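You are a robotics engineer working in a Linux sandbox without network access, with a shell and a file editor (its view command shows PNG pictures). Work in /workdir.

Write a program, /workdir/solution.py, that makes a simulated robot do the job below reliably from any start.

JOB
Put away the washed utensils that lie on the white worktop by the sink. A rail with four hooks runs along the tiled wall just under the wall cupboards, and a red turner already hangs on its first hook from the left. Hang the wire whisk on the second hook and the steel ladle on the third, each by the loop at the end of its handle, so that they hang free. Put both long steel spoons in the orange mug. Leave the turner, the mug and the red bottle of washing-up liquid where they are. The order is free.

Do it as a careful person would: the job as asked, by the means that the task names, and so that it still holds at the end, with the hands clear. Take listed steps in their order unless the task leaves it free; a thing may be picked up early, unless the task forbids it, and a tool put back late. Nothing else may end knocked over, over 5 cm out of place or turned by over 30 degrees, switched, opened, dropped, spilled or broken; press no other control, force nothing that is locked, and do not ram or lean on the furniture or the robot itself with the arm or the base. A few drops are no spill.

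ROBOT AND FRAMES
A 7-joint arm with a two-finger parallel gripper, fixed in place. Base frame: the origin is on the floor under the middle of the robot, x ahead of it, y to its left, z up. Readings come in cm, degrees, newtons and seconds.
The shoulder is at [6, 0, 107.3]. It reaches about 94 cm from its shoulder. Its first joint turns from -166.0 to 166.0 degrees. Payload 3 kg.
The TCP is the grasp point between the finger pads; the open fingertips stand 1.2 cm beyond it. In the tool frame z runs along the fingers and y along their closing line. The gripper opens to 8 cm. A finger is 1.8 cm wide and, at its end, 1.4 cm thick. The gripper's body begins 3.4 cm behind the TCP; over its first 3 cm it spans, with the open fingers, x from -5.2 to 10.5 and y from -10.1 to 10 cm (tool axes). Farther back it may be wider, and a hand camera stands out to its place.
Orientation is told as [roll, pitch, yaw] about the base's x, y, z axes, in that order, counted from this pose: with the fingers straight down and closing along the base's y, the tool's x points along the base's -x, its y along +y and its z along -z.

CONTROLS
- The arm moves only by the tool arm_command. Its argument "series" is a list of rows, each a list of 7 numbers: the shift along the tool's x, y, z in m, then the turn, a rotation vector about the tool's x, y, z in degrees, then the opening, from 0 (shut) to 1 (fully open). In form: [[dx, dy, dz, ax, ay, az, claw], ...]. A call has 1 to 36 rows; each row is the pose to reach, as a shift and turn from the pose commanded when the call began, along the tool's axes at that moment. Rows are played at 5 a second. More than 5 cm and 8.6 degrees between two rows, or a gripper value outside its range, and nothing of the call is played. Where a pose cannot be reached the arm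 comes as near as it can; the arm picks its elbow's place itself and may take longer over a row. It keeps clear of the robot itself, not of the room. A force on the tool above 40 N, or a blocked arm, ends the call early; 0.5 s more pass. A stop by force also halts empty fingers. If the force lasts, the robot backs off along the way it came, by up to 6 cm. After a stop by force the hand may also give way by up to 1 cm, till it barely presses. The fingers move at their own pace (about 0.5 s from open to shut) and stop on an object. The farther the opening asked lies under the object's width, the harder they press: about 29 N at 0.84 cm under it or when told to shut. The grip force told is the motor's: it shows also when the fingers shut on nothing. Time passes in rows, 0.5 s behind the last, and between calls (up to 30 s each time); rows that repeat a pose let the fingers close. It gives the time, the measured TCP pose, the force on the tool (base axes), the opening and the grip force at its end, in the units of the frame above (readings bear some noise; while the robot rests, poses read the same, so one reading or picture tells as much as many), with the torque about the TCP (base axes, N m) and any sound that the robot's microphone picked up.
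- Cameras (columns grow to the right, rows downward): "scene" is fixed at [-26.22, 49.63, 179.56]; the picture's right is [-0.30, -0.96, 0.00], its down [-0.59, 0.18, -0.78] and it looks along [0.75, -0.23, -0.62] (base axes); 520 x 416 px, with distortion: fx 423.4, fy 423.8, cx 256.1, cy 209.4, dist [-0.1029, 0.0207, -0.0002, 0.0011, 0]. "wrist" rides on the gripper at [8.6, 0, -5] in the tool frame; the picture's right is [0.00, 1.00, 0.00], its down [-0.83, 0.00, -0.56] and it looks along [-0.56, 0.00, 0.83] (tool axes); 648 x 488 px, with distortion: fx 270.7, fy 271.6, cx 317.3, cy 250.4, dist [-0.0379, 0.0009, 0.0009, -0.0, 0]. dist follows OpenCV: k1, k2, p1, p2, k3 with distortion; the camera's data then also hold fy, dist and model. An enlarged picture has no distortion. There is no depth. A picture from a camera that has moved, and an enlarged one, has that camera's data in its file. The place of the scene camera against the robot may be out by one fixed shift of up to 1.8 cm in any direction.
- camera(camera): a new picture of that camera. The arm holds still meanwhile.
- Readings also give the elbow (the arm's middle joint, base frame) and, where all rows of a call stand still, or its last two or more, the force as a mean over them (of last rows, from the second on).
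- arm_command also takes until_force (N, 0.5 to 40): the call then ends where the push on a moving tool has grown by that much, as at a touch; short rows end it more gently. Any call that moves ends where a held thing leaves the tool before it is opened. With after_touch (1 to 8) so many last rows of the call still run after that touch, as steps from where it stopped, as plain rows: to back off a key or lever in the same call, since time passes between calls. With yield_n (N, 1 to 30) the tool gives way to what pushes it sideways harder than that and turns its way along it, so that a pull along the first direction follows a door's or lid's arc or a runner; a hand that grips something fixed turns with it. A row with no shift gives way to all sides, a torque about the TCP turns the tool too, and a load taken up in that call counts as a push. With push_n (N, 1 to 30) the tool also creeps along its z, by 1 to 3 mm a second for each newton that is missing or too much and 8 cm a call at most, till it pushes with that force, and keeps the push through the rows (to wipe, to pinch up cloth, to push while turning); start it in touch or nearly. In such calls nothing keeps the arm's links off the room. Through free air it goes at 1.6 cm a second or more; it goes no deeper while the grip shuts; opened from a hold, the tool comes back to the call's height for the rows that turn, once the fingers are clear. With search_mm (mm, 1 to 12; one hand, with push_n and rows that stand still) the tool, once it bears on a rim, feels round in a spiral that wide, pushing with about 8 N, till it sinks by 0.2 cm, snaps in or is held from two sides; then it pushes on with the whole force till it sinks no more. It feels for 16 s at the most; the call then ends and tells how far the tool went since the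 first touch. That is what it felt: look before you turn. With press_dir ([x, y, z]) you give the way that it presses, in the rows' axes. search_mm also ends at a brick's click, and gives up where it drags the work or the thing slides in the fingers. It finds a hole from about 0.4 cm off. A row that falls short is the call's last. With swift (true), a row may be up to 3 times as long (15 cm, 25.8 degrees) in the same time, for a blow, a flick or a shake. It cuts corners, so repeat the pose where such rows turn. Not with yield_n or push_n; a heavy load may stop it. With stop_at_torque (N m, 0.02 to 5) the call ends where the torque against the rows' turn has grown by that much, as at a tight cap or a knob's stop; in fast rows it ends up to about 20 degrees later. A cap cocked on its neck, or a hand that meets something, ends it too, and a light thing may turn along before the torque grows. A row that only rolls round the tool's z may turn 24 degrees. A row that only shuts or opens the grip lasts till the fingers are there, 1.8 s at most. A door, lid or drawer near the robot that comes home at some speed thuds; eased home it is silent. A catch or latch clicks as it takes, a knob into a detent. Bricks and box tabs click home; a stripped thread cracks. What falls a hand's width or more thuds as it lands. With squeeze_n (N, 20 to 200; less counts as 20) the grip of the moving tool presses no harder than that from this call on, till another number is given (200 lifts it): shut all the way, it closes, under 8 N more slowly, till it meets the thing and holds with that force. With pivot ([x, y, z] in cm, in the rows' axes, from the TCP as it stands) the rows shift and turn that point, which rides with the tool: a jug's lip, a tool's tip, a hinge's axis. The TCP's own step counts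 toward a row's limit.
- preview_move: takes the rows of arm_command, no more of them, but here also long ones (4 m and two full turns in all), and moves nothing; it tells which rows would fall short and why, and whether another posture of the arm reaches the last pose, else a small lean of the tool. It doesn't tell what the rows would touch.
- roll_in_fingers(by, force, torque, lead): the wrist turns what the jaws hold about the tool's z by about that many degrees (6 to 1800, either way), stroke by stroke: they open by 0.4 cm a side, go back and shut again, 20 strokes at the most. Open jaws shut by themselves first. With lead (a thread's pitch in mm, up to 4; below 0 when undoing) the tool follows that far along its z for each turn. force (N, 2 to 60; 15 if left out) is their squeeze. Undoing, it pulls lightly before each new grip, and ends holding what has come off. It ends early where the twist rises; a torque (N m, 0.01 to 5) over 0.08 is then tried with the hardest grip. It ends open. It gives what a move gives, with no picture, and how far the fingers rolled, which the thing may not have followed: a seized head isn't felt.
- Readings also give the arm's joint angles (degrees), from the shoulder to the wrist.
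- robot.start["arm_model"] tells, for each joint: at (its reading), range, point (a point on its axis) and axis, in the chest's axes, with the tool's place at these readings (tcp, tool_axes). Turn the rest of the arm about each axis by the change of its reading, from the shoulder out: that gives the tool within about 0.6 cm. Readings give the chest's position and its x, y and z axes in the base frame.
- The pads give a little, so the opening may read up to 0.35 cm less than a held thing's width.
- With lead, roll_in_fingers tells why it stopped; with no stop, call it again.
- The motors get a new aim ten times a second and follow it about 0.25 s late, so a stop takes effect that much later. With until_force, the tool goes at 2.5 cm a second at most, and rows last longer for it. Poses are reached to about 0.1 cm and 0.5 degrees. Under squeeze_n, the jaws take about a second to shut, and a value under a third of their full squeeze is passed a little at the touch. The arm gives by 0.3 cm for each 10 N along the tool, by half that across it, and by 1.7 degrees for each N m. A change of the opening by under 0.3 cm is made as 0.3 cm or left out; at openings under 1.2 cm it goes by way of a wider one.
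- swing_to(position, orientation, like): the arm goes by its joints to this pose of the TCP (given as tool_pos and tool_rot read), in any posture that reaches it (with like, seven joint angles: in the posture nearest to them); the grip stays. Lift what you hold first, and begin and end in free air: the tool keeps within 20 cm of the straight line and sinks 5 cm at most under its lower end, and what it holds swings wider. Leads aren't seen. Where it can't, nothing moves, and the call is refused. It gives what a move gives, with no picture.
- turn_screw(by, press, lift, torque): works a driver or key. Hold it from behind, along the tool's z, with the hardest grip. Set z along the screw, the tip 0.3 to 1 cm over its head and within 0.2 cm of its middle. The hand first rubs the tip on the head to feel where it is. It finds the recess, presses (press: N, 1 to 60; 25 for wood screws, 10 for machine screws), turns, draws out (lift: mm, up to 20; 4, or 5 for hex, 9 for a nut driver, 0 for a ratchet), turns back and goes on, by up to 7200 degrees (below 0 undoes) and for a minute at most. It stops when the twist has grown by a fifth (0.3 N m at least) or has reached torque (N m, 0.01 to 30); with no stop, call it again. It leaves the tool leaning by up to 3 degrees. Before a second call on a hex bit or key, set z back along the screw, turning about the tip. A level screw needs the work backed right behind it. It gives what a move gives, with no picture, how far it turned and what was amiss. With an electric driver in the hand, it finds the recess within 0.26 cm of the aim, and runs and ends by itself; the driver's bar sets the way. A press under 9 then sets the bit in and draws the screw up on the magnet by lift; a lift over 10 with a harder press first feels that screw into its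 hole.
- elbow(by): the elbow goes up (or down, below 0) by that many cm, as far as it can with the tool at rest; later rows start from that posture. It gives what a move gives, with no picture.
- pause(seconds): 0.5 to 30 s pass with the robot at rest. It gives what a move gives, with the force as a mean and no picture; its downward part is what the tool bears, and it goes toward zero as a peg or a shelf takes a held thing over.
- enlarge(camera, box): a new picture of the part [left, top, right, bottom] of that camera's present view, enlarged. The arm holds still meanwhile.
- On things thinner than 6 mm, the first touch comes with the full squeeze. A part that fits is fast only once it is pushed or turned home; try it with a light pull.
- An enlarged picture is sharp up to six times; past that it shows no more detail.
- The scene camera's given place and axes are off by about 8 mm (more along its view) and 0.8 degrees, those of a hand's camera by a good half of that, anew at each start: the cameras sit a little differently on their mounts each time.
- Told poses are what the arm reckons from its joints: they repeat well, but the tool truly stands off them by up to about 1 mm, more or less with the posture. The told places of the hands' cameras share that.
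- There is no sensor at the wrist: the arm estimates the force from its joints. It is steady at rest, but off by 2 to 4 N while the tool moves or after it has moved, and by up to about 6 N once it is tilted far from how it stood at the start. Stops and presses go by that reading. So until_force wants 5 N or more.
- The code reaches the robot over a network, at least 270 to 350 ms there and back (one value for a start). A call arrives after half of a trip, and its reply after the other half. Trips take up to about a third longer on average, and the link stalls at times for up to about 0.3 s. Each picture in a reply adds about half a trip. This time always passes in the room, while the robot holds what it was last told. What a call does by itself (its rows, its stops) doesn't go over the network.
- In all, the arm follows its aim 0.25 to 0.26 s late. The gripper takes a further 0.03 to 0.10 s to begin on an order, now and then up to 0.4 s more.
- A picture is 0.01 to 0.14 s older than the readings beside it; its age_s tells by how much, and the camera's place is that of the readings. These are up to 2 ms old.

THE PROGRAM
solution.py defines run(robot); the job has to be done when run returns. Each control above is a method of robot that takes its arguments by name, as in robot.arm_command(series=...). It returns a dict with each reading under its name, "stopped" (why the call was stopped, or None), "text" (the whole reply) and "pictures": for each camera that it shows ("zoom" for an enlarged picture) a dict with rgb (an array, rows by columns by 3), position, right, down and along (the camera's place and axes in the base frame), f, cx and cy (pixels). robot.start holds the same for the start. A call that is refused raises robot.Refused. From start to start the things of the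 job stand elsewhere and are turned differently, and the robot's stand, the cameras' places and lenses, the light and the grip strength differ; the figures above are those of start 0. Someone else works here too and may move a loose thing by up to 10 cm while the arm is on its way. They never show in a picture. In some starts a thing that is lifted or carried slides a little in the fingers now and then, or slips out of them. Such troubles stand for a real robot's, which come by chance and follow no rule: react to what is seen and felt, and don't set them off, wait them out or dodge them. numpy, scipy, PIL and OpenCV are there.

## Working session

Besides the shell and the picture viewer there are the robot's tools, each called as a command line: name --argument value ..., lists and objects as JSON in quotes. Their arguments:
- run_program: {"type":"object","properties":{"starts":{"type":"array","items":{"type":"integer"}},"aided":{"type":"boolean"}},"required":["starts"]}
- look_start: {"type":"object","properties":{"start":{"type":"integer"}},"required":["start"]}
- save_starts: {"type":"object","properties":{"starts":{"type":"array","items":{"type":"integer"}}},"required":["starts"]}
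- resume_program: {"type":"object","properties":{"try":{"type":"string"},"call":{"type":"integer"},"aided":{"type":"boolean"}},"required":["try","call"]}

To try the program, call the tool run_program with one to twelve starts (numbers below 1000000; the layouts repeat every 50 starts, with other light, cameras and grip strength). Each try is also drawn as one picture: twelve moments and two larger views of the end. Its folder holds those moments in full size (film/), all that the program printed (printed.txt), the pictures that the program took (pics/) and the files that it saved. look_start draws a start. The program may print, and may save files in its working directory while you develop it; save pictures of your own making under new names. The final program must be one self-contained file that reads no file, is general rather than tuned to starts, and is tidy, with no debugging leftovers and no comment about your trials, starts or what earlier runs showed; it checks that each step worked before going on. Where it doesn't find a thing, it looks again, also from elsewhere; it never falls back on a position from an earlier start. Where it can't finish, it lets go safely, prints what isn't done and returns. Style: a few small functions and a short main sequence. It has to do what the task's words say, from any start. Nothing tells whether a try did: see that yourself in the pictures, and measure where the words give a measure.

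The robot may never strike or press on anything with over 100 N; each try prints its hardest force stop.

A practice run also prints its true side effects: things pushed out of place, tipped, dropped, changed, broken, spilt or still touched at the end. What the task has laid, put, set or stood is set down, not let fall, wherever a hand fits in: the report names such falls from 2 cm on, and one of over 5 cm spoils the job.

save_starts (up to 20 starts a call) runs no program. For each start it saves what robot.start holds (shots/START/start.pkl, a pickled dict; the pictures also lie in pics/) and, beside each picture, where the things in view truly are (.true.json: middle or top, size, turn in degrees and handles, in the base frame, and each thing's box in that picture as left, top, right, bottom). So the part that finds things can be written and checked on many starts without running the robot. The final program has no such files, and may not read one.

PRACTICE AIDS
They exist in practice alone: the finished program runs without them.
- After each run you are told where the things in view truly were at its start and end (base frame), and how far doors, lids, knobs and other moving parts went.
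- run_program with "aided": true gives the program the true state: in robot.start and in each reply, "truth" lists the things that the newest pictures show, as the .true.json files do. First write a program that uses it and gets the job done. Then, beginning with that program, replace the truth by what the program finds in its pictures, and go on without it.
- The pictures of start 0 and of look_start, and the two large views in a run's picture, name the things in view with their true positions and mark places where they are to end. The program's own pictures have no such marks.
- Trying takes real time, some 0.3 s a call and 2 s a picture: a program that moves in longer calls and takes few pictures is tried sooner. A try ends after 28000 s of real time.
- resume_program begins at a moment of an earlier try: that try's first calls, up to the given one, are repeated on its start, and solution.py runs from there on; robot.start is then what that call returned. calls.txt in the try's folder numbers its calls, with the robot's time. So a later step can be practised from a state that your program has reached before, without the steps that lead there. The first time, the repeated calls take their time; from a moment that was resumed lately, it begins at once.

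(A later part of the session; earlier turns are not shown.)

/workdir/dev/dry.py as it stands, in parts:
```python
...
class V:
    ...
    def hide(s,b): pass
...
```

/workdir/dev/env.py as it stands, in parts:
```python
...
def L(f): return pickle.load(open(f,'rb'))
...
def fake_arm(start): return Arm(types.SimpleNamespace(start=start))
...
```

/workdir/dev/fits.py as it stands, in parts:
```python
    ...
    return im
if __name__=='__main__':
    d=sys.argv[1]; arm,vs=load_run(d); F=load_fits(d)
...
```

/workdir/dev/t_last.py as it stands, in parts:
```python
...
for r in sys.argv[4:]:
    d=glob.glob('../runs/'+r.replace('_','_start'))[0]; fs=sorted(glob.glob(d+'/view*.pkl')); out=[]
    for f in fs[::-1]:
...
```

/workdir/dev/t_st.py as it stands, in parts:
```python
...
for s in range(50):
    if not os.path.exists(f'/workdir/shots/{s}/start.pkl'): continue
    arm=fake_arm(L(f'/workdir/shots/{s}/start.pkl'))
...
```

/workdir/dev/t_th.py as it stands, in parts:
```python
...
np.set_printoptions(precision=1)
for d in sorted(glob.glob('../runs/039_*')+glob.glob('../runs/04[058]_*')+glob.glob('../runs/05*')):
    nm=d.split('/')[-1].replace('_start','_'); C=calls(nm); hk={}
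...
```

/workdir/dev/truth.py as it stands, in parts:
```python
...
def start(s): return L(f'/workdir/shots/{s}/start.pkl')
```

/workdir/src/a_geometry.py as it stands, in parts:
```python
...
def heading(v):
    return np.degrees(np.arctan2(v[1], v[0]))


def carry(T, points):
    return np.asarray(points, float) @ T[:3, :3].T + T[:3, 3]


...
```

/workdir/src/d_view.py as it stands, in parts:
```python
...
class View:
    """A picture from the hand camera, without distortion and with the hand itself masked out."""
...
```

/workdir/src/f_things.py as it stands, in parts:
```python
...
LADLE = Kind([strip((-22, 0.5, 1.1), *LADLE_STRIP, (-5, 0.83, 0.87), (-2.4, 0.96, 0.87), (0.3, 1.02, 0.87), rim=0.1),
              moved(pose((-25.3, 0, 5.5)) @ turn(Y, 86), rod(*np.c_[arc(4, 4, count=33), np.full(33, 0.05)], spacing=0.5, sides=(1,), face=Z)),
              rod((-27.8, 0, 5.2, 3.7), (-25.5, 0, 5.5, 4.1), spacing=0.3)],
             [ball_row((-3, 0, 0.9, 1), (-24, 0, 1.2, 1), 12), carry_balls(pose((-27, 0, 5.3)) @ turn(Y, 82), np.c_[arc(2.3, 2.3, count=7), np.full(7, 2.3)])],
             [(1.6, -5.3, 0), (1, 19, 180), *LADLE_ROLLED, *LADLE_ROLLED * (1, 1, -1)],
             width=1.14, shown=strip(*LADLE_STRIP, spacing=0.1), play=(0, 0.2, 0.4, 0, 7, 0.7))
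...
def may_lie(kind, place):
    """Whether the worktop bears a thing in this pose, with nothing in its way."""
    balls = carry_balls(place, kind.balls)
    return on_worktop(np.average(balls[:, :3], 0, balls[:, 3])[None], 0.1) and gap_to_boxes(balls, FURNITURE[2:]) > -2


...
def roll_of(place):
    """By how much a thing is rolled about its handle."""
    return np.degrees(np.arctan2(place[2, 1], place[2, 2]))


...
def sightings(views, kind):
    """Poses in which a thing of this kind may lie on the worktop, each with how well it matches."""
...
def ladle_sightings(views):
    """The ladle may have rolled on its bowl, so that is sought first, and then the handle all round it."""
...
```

View /workdir/v/a.png

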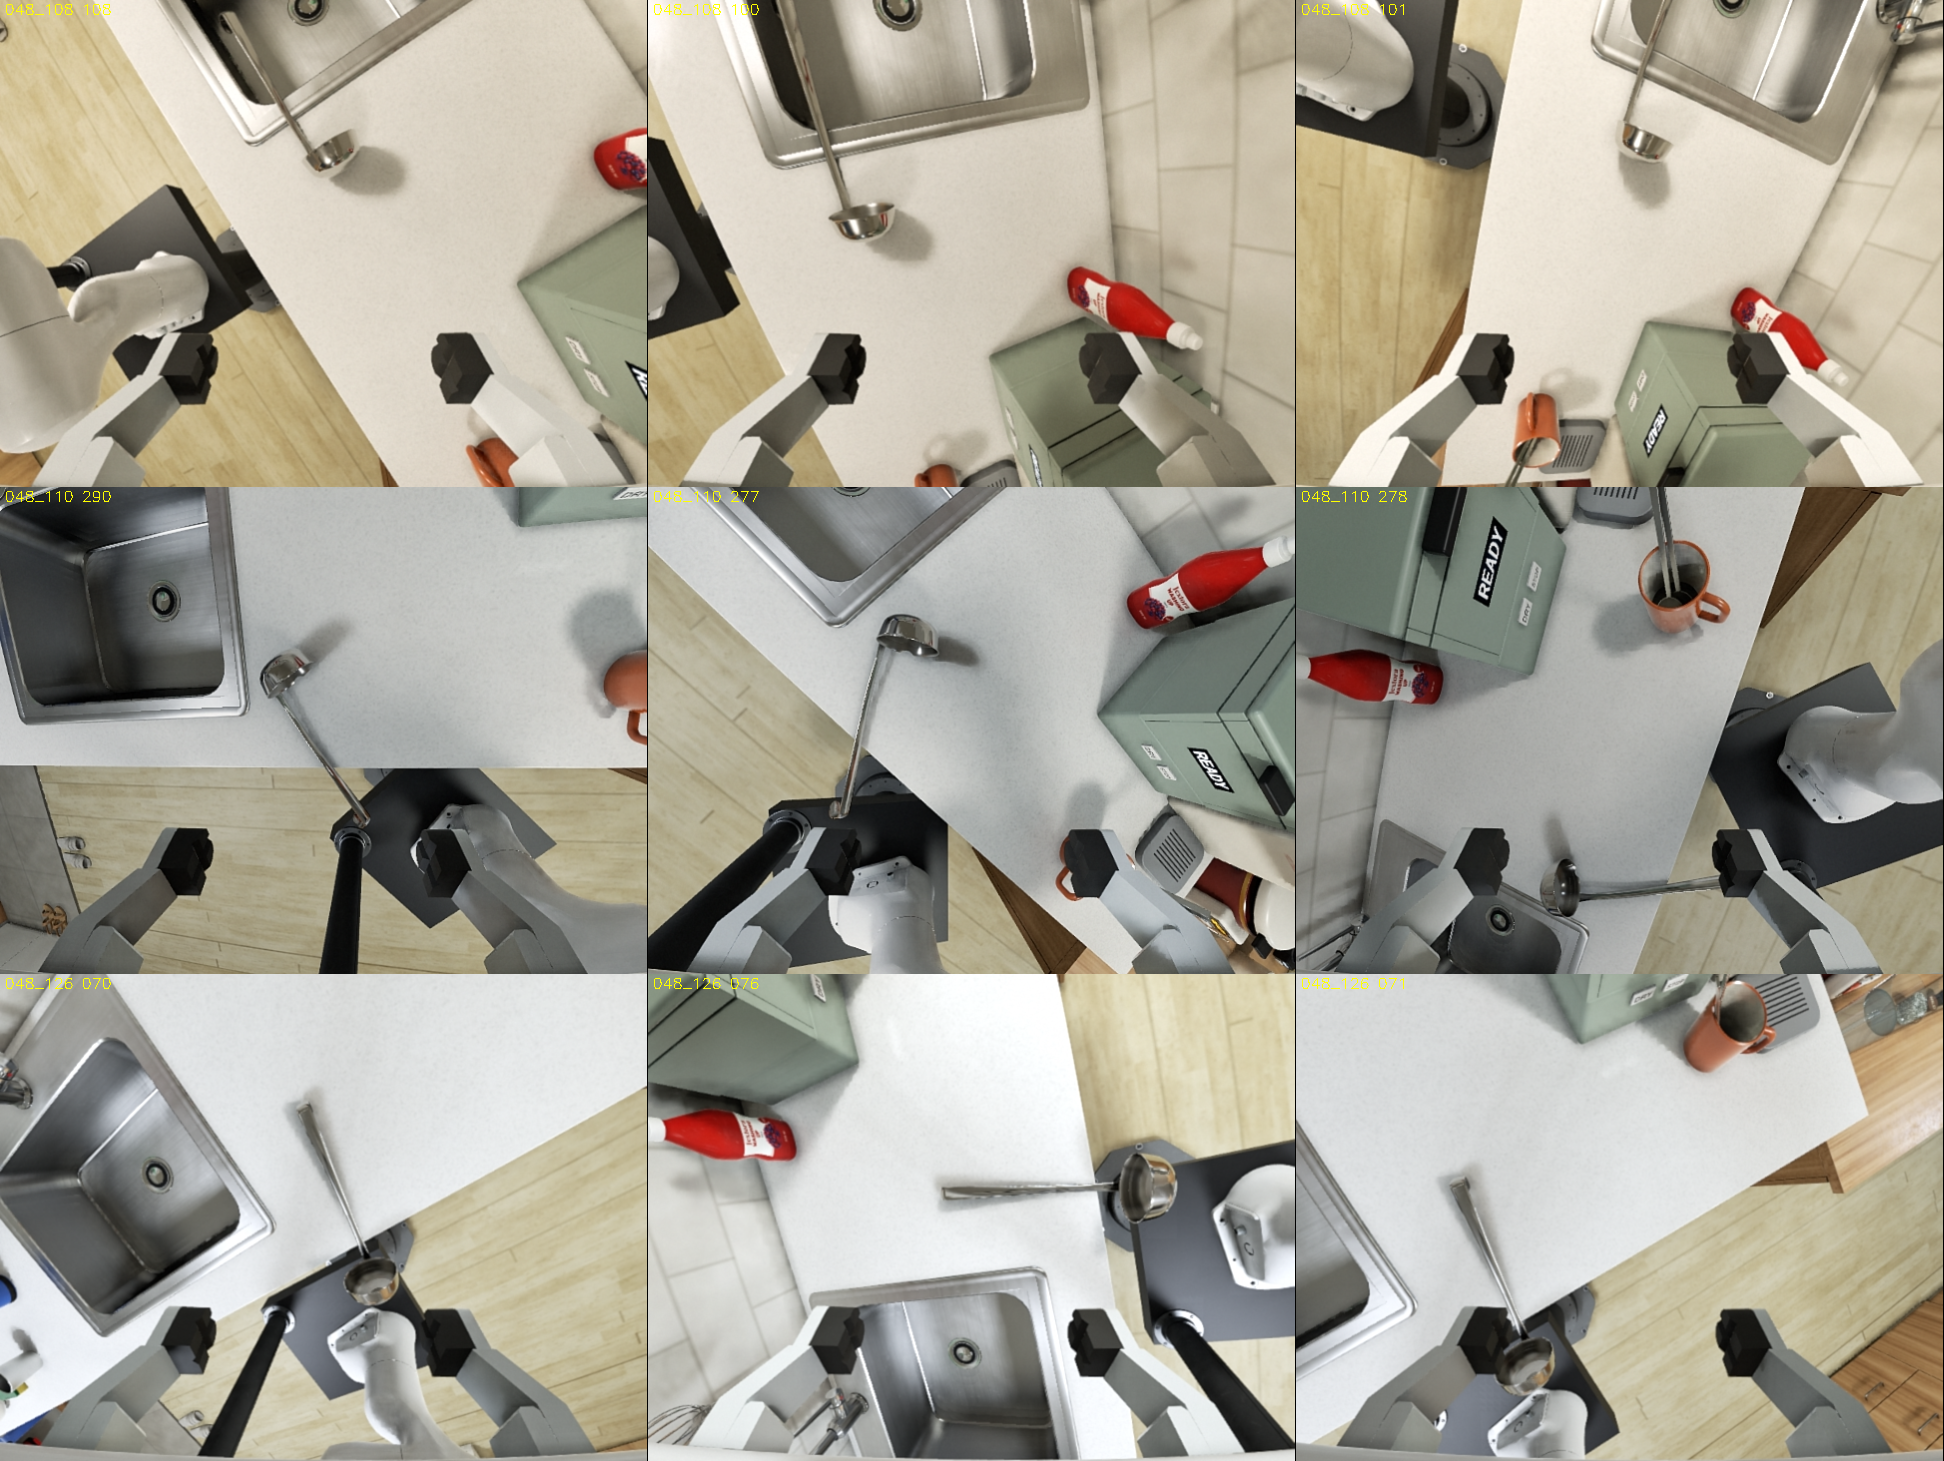

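```bash
cd /workdir/dev; ls; cat > svset.py <<'E'
from fits import *
def surveys(run):
    d=glob.glob('../runs/'+run.replace('_','_start'))[0]; fs=sorted(glob.glob(d+'/view*.pkl')); R=[L(f) for f in fs]; out=[]; cur=[]
    for i,r in enumerate(R+[dict(tag='')]):
        if r['tag']=='survey': cur.append(r)
        if cur and (r['tag']!='survey'): out.append((cur,R[min(i,len(R)-1)])); cur=[]
    return d,out
def make(d,rs,nxt):
    arm=fake_arm(L(d+'/start.pkl')); vs=[]; tr=None
    for r in rs:
        p=dict(r['pic']); p['rgb']=cv2.imdecode(p['rgb'],1); arm.reading=r['reading']; arm.base=r['base']; arm.mount=r['mount']; vs.append(View(arm,p))
        for t in r['reading'].get('truth',[]):
            if t['name']=='ladle': tr=t
    arm.base,arm.mount=nxt['base'],nxt['mount']
    return arm,vs,tr
def truth_pose(arm,t):
    c,h=carry(arm.base,t['centre']),carry(arm.base,t['handles'][0]); return c,h
def err(arm,t,place):
    c,h=truth_pose(arm,t); return np.linalg.norm(carry(place,(-9,0,1.3))-h)+np.linalg.norm(carry(place,(-14.45,0,4.3))-c)
if __name__=='__main__':
  for run in sys.argv[1:]:
    d,S=surveys(run)
    for k,(rs,nxt) in enumerate(S):
        ts=[t for r in rs for t in r['reading'].get('truth',[]) if t['name']=='ladle']
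        print(run,k,len(rs),rs[0]['reading']['time_s'],ts and (carry(nxt['base'],ts[-1]['centre']).round(1),carry(nxt['base'],ts[-1]['handles'][0]).round(1),ts[-1]['tilt']))
E
./py svset.py 048_108 048_126 045_89 032_54 040_63 040_84 048_116; ./py svset.py 048_110 | head -8
```

```text
bal.py
base0.py
bases.pkl
d_view_old.txt
dbg.py
drop.py
drop2.py
dry.py
e1.py
ed.py
env.py
ex0.py
ex1.py
ex10.py
ex11.py
ex2.py
ex3.py
ex4.py
ex5.py
ex6.py
ex7.py
ex8.py
ex9.py
fits.py
full.py
hang1.py
hang2.py
hang3.py
held.pkl
heldset.py
ladleT.pkl
ladset.py
lastP.pkl
m0.py
mkbar.py
mkset.py
mont.py
mount10.npy
mount2.npy
mount7.npy
old_kitchen.txt
press.py
py
r1.py
rect.py
rel.py
scenes.pkl
show.py
t_17.py
t_23.py
t_along.py
t_bar.py
t_bar2.py
t_bar3.py
t_bar4.py
t_base.py
t_box.py
t_cal.py
t_cal2.py
t_calls.py
t_carry.py
t_close.py
t_close2.py
t_dbg.py
t_drop.py
t_end.py
t_find.py
t_find2.py
t_fit.py
t_fit2.py
t_gap.py
t_grasp.py
t_hang.py
t_hang2.py
t_hang3.py
t_he.py
t_he2.py
t_held0.py
t_held1.py
t_held2.py
t_held3.py
t_held4.py
t_hk.py
t_hung.py
t_k2.py
t_k3.py
t_k4.py
t_kitchen.py
t_lad.py
t_lad2.py
t_lad3.py
t_lad4.py
t_last.py
t_lay.py
t_lay2.py
t_m1.py
t_m2.py
t_m3.py
t_m4.py
t_m5.py
t_m6.py
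t_mug.py
t_near.py
t_out.py
t_pad.py
t_pad2.py
t_pad3.py
t_patch.py
t_piv.py
t_plan.py
t_prof.py
t_r125.py
t_ref.py
t_roll.py
t_sil.py
t_sil2.py
t_sink.py
t_slide.py
t_spoon.py
t_spot.py
t_spot2.py
t_st.py
t_strip.py
t_surv.py
t_surv2.py
t_sv.py
t_sw.py
t_sw2.py
t_th.py
t_tilt.py
t_v.py
t_x.py
truth.py
whiskT.pkl
048_108 0 4 10.3 (array([-36.5, -24. ,  95.4]), array([-30.9, -24.1,  92.7]), 0)
048_108 1 5 138.7 (array([-36.8, -24.2,  95.4]), array([-31.2, -24.4,  92.7]), 0)
048_108 2 4 463.1 (array([-39.5,  -6.3,  95. ]), array([-42.6,  -1.4,  92.7]), 28)
048_108 3 5 696.9 (array([-39.5,  -6. ,  95. ]), array([-42.6,  -1.1,  92.7]), 28)
048_108 4 4 768.7 (array([-39.4,  -5.9,  95. ]), array([-42.5,  -1. ,  92.7]), 28)
048_108 5 5 830.4 (array([-39.4,  -6. ,  95. ]), array([-42.5,  -1.1,  92.7]), 28)
048_108 6 4 1022.5 (array([-37.5,  -3.1,  95.1]), array([-38.9,   2.5,  92.8]), 32)
048_108 7 5 1088.6 (array([-37.5,  -3.2,  95.1]), array([-38.9,   2.4,  92.8]), 32)
048_108 8 4 1166.3 (array([-37.4,  -3.1,  95.1]), array([-38.8,   2.5,  92.8]), 32)
048_108 9 5 1235.3 (array([-37.5,  -3.1,  95.1]), array([-38.9,   2.5,  92.8]), 32)
048_126 0 4 19.6 (array([-34.7, -21.6,  95.4]), array([-29.1, -21.6,  92.7]), 0)
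048_126 1 5 411.2 (array([-49. , -17.9,  95.8]), array([-43.3, -18.9,  93.6]), 5)
048_126 2 4 559.7 (array([-48.4, -18.6,  95.3]), array([-42.9, -19.6,  92.7]), 2)
048_126 3 5 706.7 (array([-48.3, -18.3,  95.3]), array([-42.8, -19.3,  92.7]), 2)
048_126 4 4 788.6 (array([-48.3, -18.5,  95.3]), array([-42.8, -19.5,  92.7]), 2)
048_126 5 5 859.2 (array([-48.3, -18.1,  95.3]), array([-42.8, -19.1,  92.7]), 2)
048_126 6 4 940.7 (array([-48.4, -18.5,  95.3]), array([-42.9, -19.5,  92.7]), 2)
045_89 0 4 19.6 (array([-36.4, -24.4,  95.4]), array([-30.9, -24.5,  92.7]), 0)
045_89 1 5 307.1 (array([-43.8,  -5. ,  94.9]), array([-47.4,  -0.5,  92.7]), 33)
045_89 2 4 519.1 (array([-43.8,  -5.5,  94.9]), array([-47.3,  -1. ,  92.7]), 33)
045_89 3 5 732.8 (array([  0.6, -11.5, 127.5]), array([  0.4,  -9.5, 133.3]), 96)
045_89 4 4 801.2 (array([  0.5, -11.5, 127.5]), array([  0.3,  -9.5, 133.3]), 96)
045_89 5 5 993.2 (array([  0.8, -12. , 127.5]), array([  0.6,  -9.9, 133.3]), 96)
032_54 0 4 10.0 (array([-36.6, -23.9,  95.4]), array([-31. , -24. ,  92.7]), 0)
032_54 1 5 312.4 (array([-28.3, -13.4,  95. ]), array([-34. , -14.1,  92.7]), 28)
032_54 2 4 442.9 (array([-33.2, -22.4,  94.5]), array([-38.5, -19.7,  92.8]), 52)
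032_54 3 5 566.8 (array([-33.2, -22.7,  94.5]), array([-38.7, -20.2,  92.8]), 52)
032_54 4 4 856.2 (array([-33.2, -22.8,  94.5]), array([-38.5, -20.2,  92.8]), 52)
032_54 5 5 987.0 (array([-33.1, -23. ,  94.5]), array([-38.7, -20.6,  92.8]), 52)
032_54 6 4 1064.4 (array([-33.1, -23.4,  94.5]), array([-38.6, -21. ,  92.8]), 52)
032_54 7 5 1205.2 (array([-36.2, -22.1,  93.7]), array([-30.7, -25.1,  93.1]), 89)
032_54 8 4 1278.0 (array([-36.4, -22.3,  93.7]), array([-30.8, -25.3,  93.1]), 89)
032_54 9 5 1330.2 (array([-36.2, -22.1,  93.7]), array([-30.7, -25.1,  93.1]), 89)
032_54 10 4 1400.3 (array([-36.4, -22.3,  93.7]), array([-30.9, -25.2,  93.1]), 89)
032_54 11 5 1454.9 (array([-36.3, -22. ,  93.7]), array([-30.7, -25. ,  93.1]), 89)
040_63 0 4 9.4 (array([-36.4, -24.3,  95.4]), array([-30.9, -24.5,  92.7]), 0)
040_63 1 5 313.9 (array([-36.2, -23.9,  95.4]), array([-30.6, -24.5,  92.7]), 0)
040_63 2 4 459.4 (array([-35.7, -23.8,  95.4]), array([-30. , -24.5,  92.7]), 0)
040_63 3 5 647.4 (array([-35.5, -25.5,  95.4]), array([-31.4, -29.6,  92.7]), 4)
040_63 4 4 1029.1 (array([  0.8, -12.3, 127.5]), array([  0.6, -10.3, 133.3]), 95)
040_84 0 4 17.4 (array([-32. , -26.6,  95.4]), array([-26.5, -28. ,  92.7]), 0)
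040_84 1 5 130.8 (array([-22.3, -25.4,  95.4]), array([-16.9, -26.8,  92.7]), 0)
040_84 2 4 441.4 (array([-25.1,   1.4,  86.7]), array([-26.4,   4.5,  81.4]), 58)
040_84 3 5 623.4 (array([-24.9,   1. ,  86.7]), array([-26.2,   4.1,  81.4]), 58)
040_84 4 4 693.4 (array([-25. ,   0.8,  86.7]), array([-26.3,   3.9,  81.4]), 58)
040_84 5 5 767.6 (array([-24.8,   1. ,  86.7]), array([-26.1,   4. ,  81.4]), 58)
040_84 6 4 843.6 (array([-25. ,   0.8,  86.7]), array([-26.3,   3.9,  81.4]), 58)
040_84 7 5 917.1 (array([-24.8,   1. ,  86.7]), array([-26.2,   4.1,  81.4]), 58)
040_84 8 4 991.5 (array([-25. ,   0.9,  86.7]), array([-26.3,   4. ,  81.4]), 58)
040_84 9 5 1063.0 (array([-24.7,   1. ,  86.7]), array([-26. ,   4.1,  81.4]), 58)
040_84 10 4 1133.1 (array([-24.9,   0.7,  86.7]), array([-26.3,   3.8,  81.4]), 58)
040_84 11 5 1198.5 (array([-24.8,   1. ,  86.7]), array([-26.1,   4. ,  81.4]), 58)
048_116 0 4 18.1 (array([-36.3, -23.6,  95.4]), array([-30.8, -23.6,  92.7]), 0)
048_116 1 5 285.4 (array([-29.8, -21.5,  95.4]), array([-24.2, -21.5,  92.7]), 0)
048_116 2 5 497.6 (array([-10. ,  31.5,  85.8]), array([-8.8, 37.4, 87.6]), 43)
048_116 3 4 675.6 (array([-9.1, 31.4, 85.8]), array([-7.9, 37.3, 87.6]), 43)
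048_116 4 5 791.2 (array([-10.5,  31.9,  85.8]), array([-9.4, 37.8, 87.6]), 43)
048_116 5 4 869.2 (array([-10.2,  32.2,  85.8]), array([-9. , 38.1, 87.6]), 43)
048_116 6 5 925.8 (array([-10.4,  31.9,  85.8]), array([-9.3, 37.7, 87.6]), 43)
048_116 7 4 992.7 (array([-10. ,  32.5,  85.8]), array([-8.9, 38.3, 87.6]), 43)
048_110 0 4 27.1 (array([-36.4, -24.3,  95.4]), array([-30.9, -24.5,  92.7]), 0)
048_110 1 5 321.4 (array([-36.3, -24.3,  95.4]), array([-30.7, -24.3,  92.7]), 0)
048_110 2 4 439.2 (array([-36.2, -15.1,  95.4]), array([-30.6, -15.3,  92.7]), 0)
048_110 3 5 605.8 (array([-51.9, -20.2,  93.8]), array([-57.7, -20.8,  91.8]), 53)
048_110 4 4 703.7 (array([-51.9, -20.5,  93.8]), array([-57.7, -21.1,  91.8]), 53)
048_110 5 5 808.9 (array([-52. , -20.2,  93.8]), array([-57.8, -20.8,  91.8]), 53)
048_110 6 4 1179.4 (array([-51.9, -20.3,  93.8]), array([-57.7, -20.8,  91.8]), 53)
048_110 7 5 1415.0 (array([-52. , -20.2,  93.8]), array([-57.8, -20.8,  91.8]), 53)
```

```bash
cd /workdir/dev; cat > t_f3.py <<'E'
from svset import *
SET=[('048_108',(2,3,6,7)),('048_126',(1,2,3)),('045_89',(1,2)),('048_110',(3,4)),('032_54',(1,2,7)),('040_84',(2,3)),('048_116',(2,3))]
def prep(run,k):
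    d,S=surveys(run); arm,vs,t=make(d,*S[k])
    # hide mug and spoons as the survey does, from the truth
    for r in S[k][0]:
        for u in r['reading'].get('truth',[]):
            if 'mug' in u['name']:
                c=carry(arm.base,u['centre'])
                for v in vs: v.hide(np.array([[*c,6]]))
    return arm,vs,t
if __name__=='__main__':
  for run,ks in SET[int(sys.argv[1])::2]:
    for k in ks:
        arm,vs,t=prep(run,k); print('==',run,k)
        for nm,f in (('bowl',ladle_sightings(vs)),('strip',sightings(vs,LADLE))):
            F=sorted([(s*may_lie(LADLE,p),err(arm,t,p),p) for p,s in f],key=lambda x:-x[0])
            good=[x for x in F if x[1]<4][:1]; bad=[x for x in F if x[1]>=4][:1]
            print('  ',nm,'good',[('%.2f e%.1f r%.0f'%(s,e,roll_of(p))) for s,e,p in good],'bad',[('%.2f e%.1f r%.0f'%(s,e,roll_of(p)),p[:2,3].round(),round(heading(p[:3,0]))) for s,e,p in bad])
E
(./py t_f3.py 0 > /tmp/a0.txt & ./py t_f3.py 1 > /tmp/a1.txt; wait); cat /tmp/a0.txt /tmp/a1.txt
```

```text
== 048_108 2
   bowl good ['0.39 e1.0 r-30'] bad [('0.24 e4.5 r180', array([-48.,   4.]), 132)]
   strip good [] bad [('0.35 e83.1 r0', array([-42., -57.]), -91)]
== 048_108 3
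   bowl good ['0.39 e1.1 r-30'] bad [('0.33 e5.6 r180', array([-47.,   4.]), 132)]
   strip good [] bad [('0.18 e156.8 r0', array([-42., -94.]), -99)]
== 048_108 6
   bowl good ['0.29 e0.7 r30'] bad [('0.22 e4.4 r115', array([-39.,  10.]), 83)]
   strip good [] bad [('0.19 e110.3 r0', array([-61., -63.]), -104)]
== 048_108 7
   bowl good ['0.32 e0.9 r30'] bad [('0.26 e5.2 r150', array([-39.,  10.]), 89)]
   strip good [] bad [('0.00 e100.3 r0', array([  5., -14.]), 92)]
== 045_89 1
   bowl good [] bad [('0.43 e54.9 r84', array([-7., -6.]), 2)]
   strip good [] bad [('0.36 e82.1 r0', array([-41., -55.]), -87)]
== 045_89 2
   bowl good ['0.41 e1.0 r-30'] bad [('0.37 e53.5 r84', array([-8., -6.]), 2)]
   strip good [] bad [('0.36 e81.8 r0', array([-46., -33.]), 65)]
== 032_54 1
   bowl good ['0.52 e0.9 r-30'] bad [('0.44 e4.2 r-150', array([-43., -18.]), -159)]
   strip good ['0.38 e2.1 r0'] bad [('0.43 e11.5 r0', array([-19.,  -9.]), 21)]
== 032_54 2
   bowl good ['0.65 e0.7 r-54'] bad [('0.27 e26.0 r-30', array([-39., -21.]), 91)]
   strip good ['0.30 e3.9 r0'] bad [('0.32 e4.7 r0', array([-47., -18.]), 176)]
== 032_54 7
   bowl good ['0.59 e0.8 r-84'] bad [('0.22 e4.8 r-30', array([-20., -26.]), 1)]
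   strip good [] bad [('0.24 e9.8 r0', array([-23., -26.]), 13)]
== 048_116 2
   bowl good [] bad [('0.28 e146.8 r-30', array([-39., -20.]), 91)]
   strip good [] bad [('0.34 e153.9 r0', array([-40., -24.]), 91)]
== 048_116 3
   bowl good [] bad [('0.14 e184.6 r0', array([-59., -47.]), 171)]
   strip good [] bad [('0.32 e182.2 r0', array([-31., -51.]), -5)]
== 048_126 1
   bowl good [] bad [('0.26 e87.0 r84', array([-22., -46.]), -179)]
   strip good ['0.35 e1.5 r0'] bad [('0.34 e51.5 r0', array([-42., -55.]), -95)]
== 048_126 2
   bowl good [] bad [('0.23 e114.2 r84', array([-24., -85.]), -92)]
   strip good ['0.61 e1.2 r0'] bad [('0.37 e45.3 r0', array([-50., -29.]), 92)]
== 048_126 3
   bowl good [] bad [('0.20 e113.2 r84', array([-24., -84.]), -89)]
   strip good ['0.55 e1.4 r0'] bad [('0.30 e11.3 r0', array([-56., -16.]), 169)]
== 048_110 3
   bowl good ['0.43 e2.4 r-54'] bad [('0.42 e59.2 r115', array([-16.,  -6.]), 5)]
   strip good [] bad [('0.29 e10.9 r0', array([-61., -24.]), -145)]
== 048_110 4
   bowl good ['0.38 e3.9 r-150'] bad [('0.38 e4.1 r-150', array([-65., -25.]), -150)]
   strip good [] bad [('0.37 e43.4 r0', array([-45., -29.]), 76)]
== 040_84 2
   bowl good [] bad [('0.24 e114.2 r-115', array([-25., -65.]), -81)]
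   strip good [] bad [('0.37 e114.1 r0', array([-49., -35.]), 81)]
== 040_84 3
   bowl good [] bad [('0.11 e150.2 r30', array([-20., -67.]), 18)]
   strip good [] bad [('0.17 e91.0 r0', array([-68., -34.]), -131)]
```

```bash
cd /workdir/dev; cat ed.py; cp -r ../src ../src_048; cat dry.py; cat drop2.py | head -60
```

```text
def sub(f,a,b):
    f='/workdir/src/'+f; s=open(f).read(); assert s.count(a)==1,(f,a,s.count(a)); open(f,'w').write(s.replace(a,b))
def cut(f,a,b,new):
    f='/workdir/src/'+f; s=open(f).read(); i=s.index(a); j=s.index(b,i) if b else len(s); open(f,'w').write(s[:i]+new+s[j:])
"""Kinematic dry run with true perception: python dry.py first last [shake] [mix]"""
from env import *
import env, os
G=env.__dict__
B=L('bases.pkl')
def truth_pose(base,t):
    n=t['name']; c=carry(base,t['centre']); yaw=t['yaw']+heading(base[:3,0])
    if n=='long spoon': yaw+=-90 if SPOON_SIGN else 90
    return c,yaw
def scene(s):
    import t_find
    arm=fake_arm(L(f'/workdir/shots/{s}/start.pkl')); base=B[s]; P={}; ts=things0(s); K=true_kitchen(ts)
    if K is not None: base=np.linalg.inv(K)
    for t in ts:
        if t['name'] in t_find.KINDS:
            n=t['name'] if 'spoon' not in t['name'] else 'first spoon' if 'first spoon' not in P else 'second spoon'
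            P[n]=level(t_find.truth_pose(base,t))@KINDS[n].rests[0]
        if t['name']=='mug': P['mug']=base@pose((*t['centre'][:2],100.3))@turn(Z,t['yaw'])@pose((-1.95,0,0))
    return base,P
if not os.path.exists('scenes.pkl'): pickle.dump([scene(s) for s in range(40)],open('scenes.pkl','wb'))
SC=L('scenes.pkl')
class Refused(Exception): pass
class Fake:
    Refused=Refused
    def __init__(s,start,base,P):
        s.start=start; s.base=base; s.P=P; s.q=np.array(start['joint angles'],float); s.w=8; s.hold=None; s.worst={}; s.n=0; s.hung={}; s.inmug=[]; s.log=[]; s.carried={}
    def T(s): return link_poses(np.eye(4),s.q)[0,7]
    def read(s,stopped=None):
        T=s.T(); s.n+=1
        return dict(tool_pos=T[:3,3],tool_rot=Rotation.from_matrix(T[:3,:3]@FINGERS_DOWN).as_euler('xyz',degrees=True),gripper_width=s.w,stopped=stopped,ft_force=0,grip_force=0,time_s=0,**{'joint angles':s.q.copy()})
    def who(s):
        f=sys._getframe(2); out=[]
        while f:
            if f.f_code.co_name not in("approach","move","swing",'travel','<genexpr>','arm_command','release','face','look_down'): out.append(f.f_code.co_name)
            f=f.f_back
        return out[0]
    def audit(s,qs):
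        a=s.arm.emptied(); a.base=s.base; w=s.who()
        skip=[s.hold and s.hold[0],s.busy]+[n for n in HOOK_BALLS if w in('thread_whisk','thread_ladle','hang','come_to_hook')]+s.inmug*(w=='stand_in_mug')
        a.clutter={n:carry_balls(T,KINDS[n].balls) for n,T in s.P.items() if n not in skip}|{n:b for n,b in HOOK_BALLS.items() if n not in skip}
        a.opening=s.w; a.refused=[]
        if s.hold and w!='stand_in_mug': b=KINDS[s.hold[0]].balls; a.load=carry_balls(s.hold[1],b[b[:,0]<-5])
        r=a.room(np.array(qs)).min(); s.worst[w]=min(s.worst.get(w,9),r)
        if r<-1 and VERBOSE: print_('AUDIT',w,r,link_poses(s.base,np.array(qs))[[0,-1],7,:3,3],{n:round(float(gap_to_balls(placed(link_poses(s.base,np.array(qs))[:,7],np.vstack([HAND_BALLS,finger_balls(s.w)])),b).min()),1) for n,b in a.clutter.items() if 'hook' not in n},{n:round(float(gap_to_balls(placed(link_poses(s.base,np.array(qs))[:,7],np.vstack([HAND_BALLS,finger_balls(s.w)])),b).min()),1) for n,b in s.arm.clutter.items() if 'hook' not in n})
    def swing_to(s,position,orientation,like):
        q=np.array(like); s.audit(np.linspace(s.q,q,8)); s.q=q; s.track()
        if s.hold: s.carried.setdefault(s.hold[0],[]).append(carry(s.P[s.hold[0]],(-18 if s.hold[0]=='ladle' else -12,0,0)))
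        return s.read()
    def track(s):
        if s.hold: s.P[s.hold[0]]=s.base@s.T()@s.hold[1]
    def arm_command(s,series,until_force=None,push_n=None):
        T0=s.arm.told; w=s.who(); qs=[s.q]; stop=None; before=s.base@s.T()
        for r in series:
            goal=T0@nudge(np.array(r[:6])*(100,100,100,1,1,1))
            q,ok=solve_joints(np.eye(4),goal,s.q,30)
            if not ok[0]: s.log.append('short in '+w); break
            if w=='thread_ladle' and until_force and carry(s.base@goal@s.hold[1],.75*X)[2]<SEAT+.25: stop='touch'; break
            if w=='thread_whisk' and until_force and abs(r[0])>.002 and abs(series[-1][0])>.01 and len(series)>12 and np.hypot(series[-1][0],series[-1][2])>.0125: stop='touch'; break
            s.q=q[0]; qs.append(s.q); s.track()
        s.audit(qs); op=series[-1][6]*8
        if w=="slide_clear" and until_force==14 and abs(series[-1][2])<abs(series[-1][0])+abs(series[-1][1]): s.P[s.busy]=pose((s.base@s.T()-before)[:3,3])@s.P[s.busy]
        if op==0 and w=='close_on': s.hold=(s.busy,between(s.base@s.T(),s.P[s.busy]))
        if s.hold and op>KINDS[s.hold[0]].width:
            n=s.hold[0]; s.hold=None; s.busy=n
            if w=='hang': s.hung[n]=1; s.P[n]=pose((0,HOOKS[n],SEAT))@hanging(n,-np.sign(s.P[n][1,2]))
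            if w=='stand_in_mug': s.inmug.append(n); s.P[n]=leaning_in(s.P['mug'],heading(s.P[n][:3,0]),36)
        s.w=max(op,KINDS[s.hold[0]].width if s.hold else 0)
        s.audit([s.q])
        return s.read(stop)
R=[None]; print_=print
class V:
    index=0
    def hide(s,b): pass
Arm.look=lambda s,*a: V()
_init=Arm.__init__
def init(s,robot): _init(s,robot); robot.arm=s; robot.busy=None
Arm.__init__=init
def bearings(arm): arm.base=R[0].base
def survey_(arm,stowed,stations):
    r=R[0]; r.busy=None
    for st in stations: look_down(arm,st,42,(*st[2:],0))
    out={n:T for n,T in r.P.items() if n not in r.hung and n not in r.inmug}
    for n,T in out.items(): arm.clutter[n]=carry_balls(T,KINDS[n].balls)
    return out
def closely(arm,name,place,again=False):
    r=R[0]; T=r.P[name]
    if name!='mug': r.busy=name

    seen=carry(np.linalg.inv(arm.tool@arm.lens),carry(T,KINDS[name].outline[:,:3])); u=seen[:,:2]/seen[:,2:]
    share=((np.abs(u[:,0])<1.15)&(u[:,1]>-.9)&(u[:,1]<.8)).mean()
    if name=="ladle" and not again and not (u[np.argmax(KINDS[name].outline[:,0]),1]>-.84): r.log.append('ladle end out of view %.2f'%u[np.argmax(KINDS[name].outline[:,0]),1])
    if share<.4: r.log.append('%s %.2f in view in %s'%(name,share,sys._getframe(1).f_code.co_name))
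    arm.clutter[name]=carry_balls(T,KINDS[name].balls); return T
def fit_(views,outline,start,*a,**k):
    w=sys._getframe(1).f_code.co_name; r=R[0]
    if w=='find_loop': return r.P['whisk'],1
    if w=='<genexpr>':
        f=sys._getframe(2)
        if f.f_code.co_name=='likeliest': return r.P['whisk'],1
        return start,float(f.f_locals['name'] in r.hung)
    if w=='see_standing': return (r.P[r.inmug[-1]],1) if r.inmug else (start,0)
    return start,1
def note_(*a):
    if a[0] in('FAILED','slide','lay down','refused','lead'): R[0].log.append(' '.join(str(x) for x in a[:2 if a[0]!='lead' else 9]))
    if VERBOSE: print(*a)
G.update(get_bearings=bearings,survey=survey_,look_closely=closely,fit=fit_,see_held=lambda arm: see_held_(arm),note=note_,match=lambda v,o,p,*a:np.zeros(len(p)),print=lambda *a:R[0].log.append(a[0]) if a[0].startswith('Not') else None,ROUNDS=5)
PIV=[float(x) for x in os.environ.get('PIV','0,0').split(',')]
def see_held_(arm):
    r=R[0]; w=sys._getframe(2).f_code.co_name
    if arm.holding=='ladle' and (w=='pick' or w=='come_to_hook' and not r.piv):
        r.piv=w!='pick'; T=turn(Y,PIV[r.piv])@r.hold[1]; r.hold=('ladle',T); take_hold(arm,'ladle',T); r.track()
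def shaken(P,rng,names):
    for n in names:
        for _ in range(200):
            a=rng.uniform(0,360); T=pose(turn(Z,a)[:3,0]*rng.uniform(5,10))@P[n]; b=carry_balls(T,KINDS[n].balls)
            if on_worktop(b[:,:3],.5) and gap_to_boxes(b,FURNITURE[2:])>1 and gap_to_balls(b,np.vstack([carry_balls(P[m],KINDS[m].balls) for m in P if m!=n]))>1.5: P[n]=T; break
VERBOSE=os.environ.get('V')
if __name__=='__main__':
    shake=len(sys.argv)>3 and int(sys.argv[3]); mix=len(sys.argv)>4 and int(sys.argv[4])
    for s in range(int(sys.argv[1]),int(sys.argv[2])):
        rng=np.random.default_rng(s+1000*shake+77*mix); t0=time.time(); G['RANDOM']=np.random.default_rng(0)
        b=(s+mix)%40; P=dict(SC[s][1]); miss=[n for n in KINDS if n not in P]
        for n in miss: P[n]=next(SC[k][1][n] for k in range(40) if n in SC[k][1] and gap_to_balls(carry_balls(SC[k][1][n],KINDS[n].balls),np.vstack([carry_balls(P[m],KINDS[m].balls) for m in P]))>2)
        P['whisk']=P['whisk']@turn(X,17 if not shake else rng.uniform(-60,60))
        if shake: shaken(P,rng,[rng.choice(['whisk','ladle']),rng.choice(['first spoon','second spoon','mug'])])
        if VERBOSE: pickle.dump((P,SC[b][0]),open('lastP.pkl','wb'))
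        R[0]=r=Fake(L(f'/workdir/shots/{b}/start.pkl'),SC[b][0],P); G['run'](r)
        print(s,miss or '','%ds %d calls'%(time.time()-t0,r.n),list(r.hung)+r.inmug if len(r.hung)+len(r.inmug)<4 else 'OK',{k:round(v,1) for k,v in r.worst.items() if v<0},r.log,flush=True)
        if os.environ.get('C'): print('    ',' | '.join('%s %d calls ymax %.0f xmin %.0f zmax %.0f end %s'%(n[:6],len(p),np.max(p,0)[1],np.min(p,0)[0],np.max(p,0)[2],p[-1].round()) for n,p in r.carried.items()),flush=True)

_rl=right_ladle
def right_ladle(arm,place):
    p=_rl(arm,place); truth_of('ladle'); return p
def run(robot):
    arm=Arm(robot); arm.base=np.array([[0.7088440057133651, 0.7053652781107327, 0.0, -86.67680731361975], [-0.7053652781107326, 0.708844005713365, 0.0, -10.19086919642681], [0.0, 0.0, 1.0000000000000004, 0.0], [0.0, 0.0, 0.0, 1.0]]); arm.mount=np.array([[0.9999991090387534, 0.0013348863994253237, 0.0, 0.0948747060441975], [-0.0013348863994253266, 0.9999991090387528, 0.0, 0.3892028930911349], [6.683412740342002e-19, -5.262181109063493e-17, 1.0, 0.6419389346767456], [0.0, 0.0, 0.0, 1.0]]); arm.clutter.update(HOOK_BALLS)
    sign=1
    for k, roll in enumerate((-45,75,-90,115,-65,0)):
        try:
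            free_hand(arm)
            places=survey(arm,{},SURVEYS[k%2]); truth_of('ladle')
            if 'ladle' not in places: continue
            note('ROLL',roll_of(places['ladle']))
            pick(arm,'ladle',places.pop('ladle'))
            if not roll: break
            ways=[]
            for h in (98,101,104,107,110):
              for yaw in (0,20,-20,45,-45):
                tool=arm.tool_for(pose((-33,-27,h))@turn(Z,yaw)@turn(X,sign*roll)@pose(15*X))
                ways.append([pose(6*Z)@tool,tool])
            ways=[ways[i] for i in arm.ranked([w[1] for w in ways],np.arange(len(ways))/2,3)]
            n,joints=arm.plan(ways,3,5); arm.travel(joints); arm.move(ways[n][1])
            note('DROP',sign*roll,(arm.tool@arm.held)[:3,3])
            arm.release([3,3,3],5)
        except (Failed, robot.Refused) as trouble:
            note("FAILED", trouble)
```

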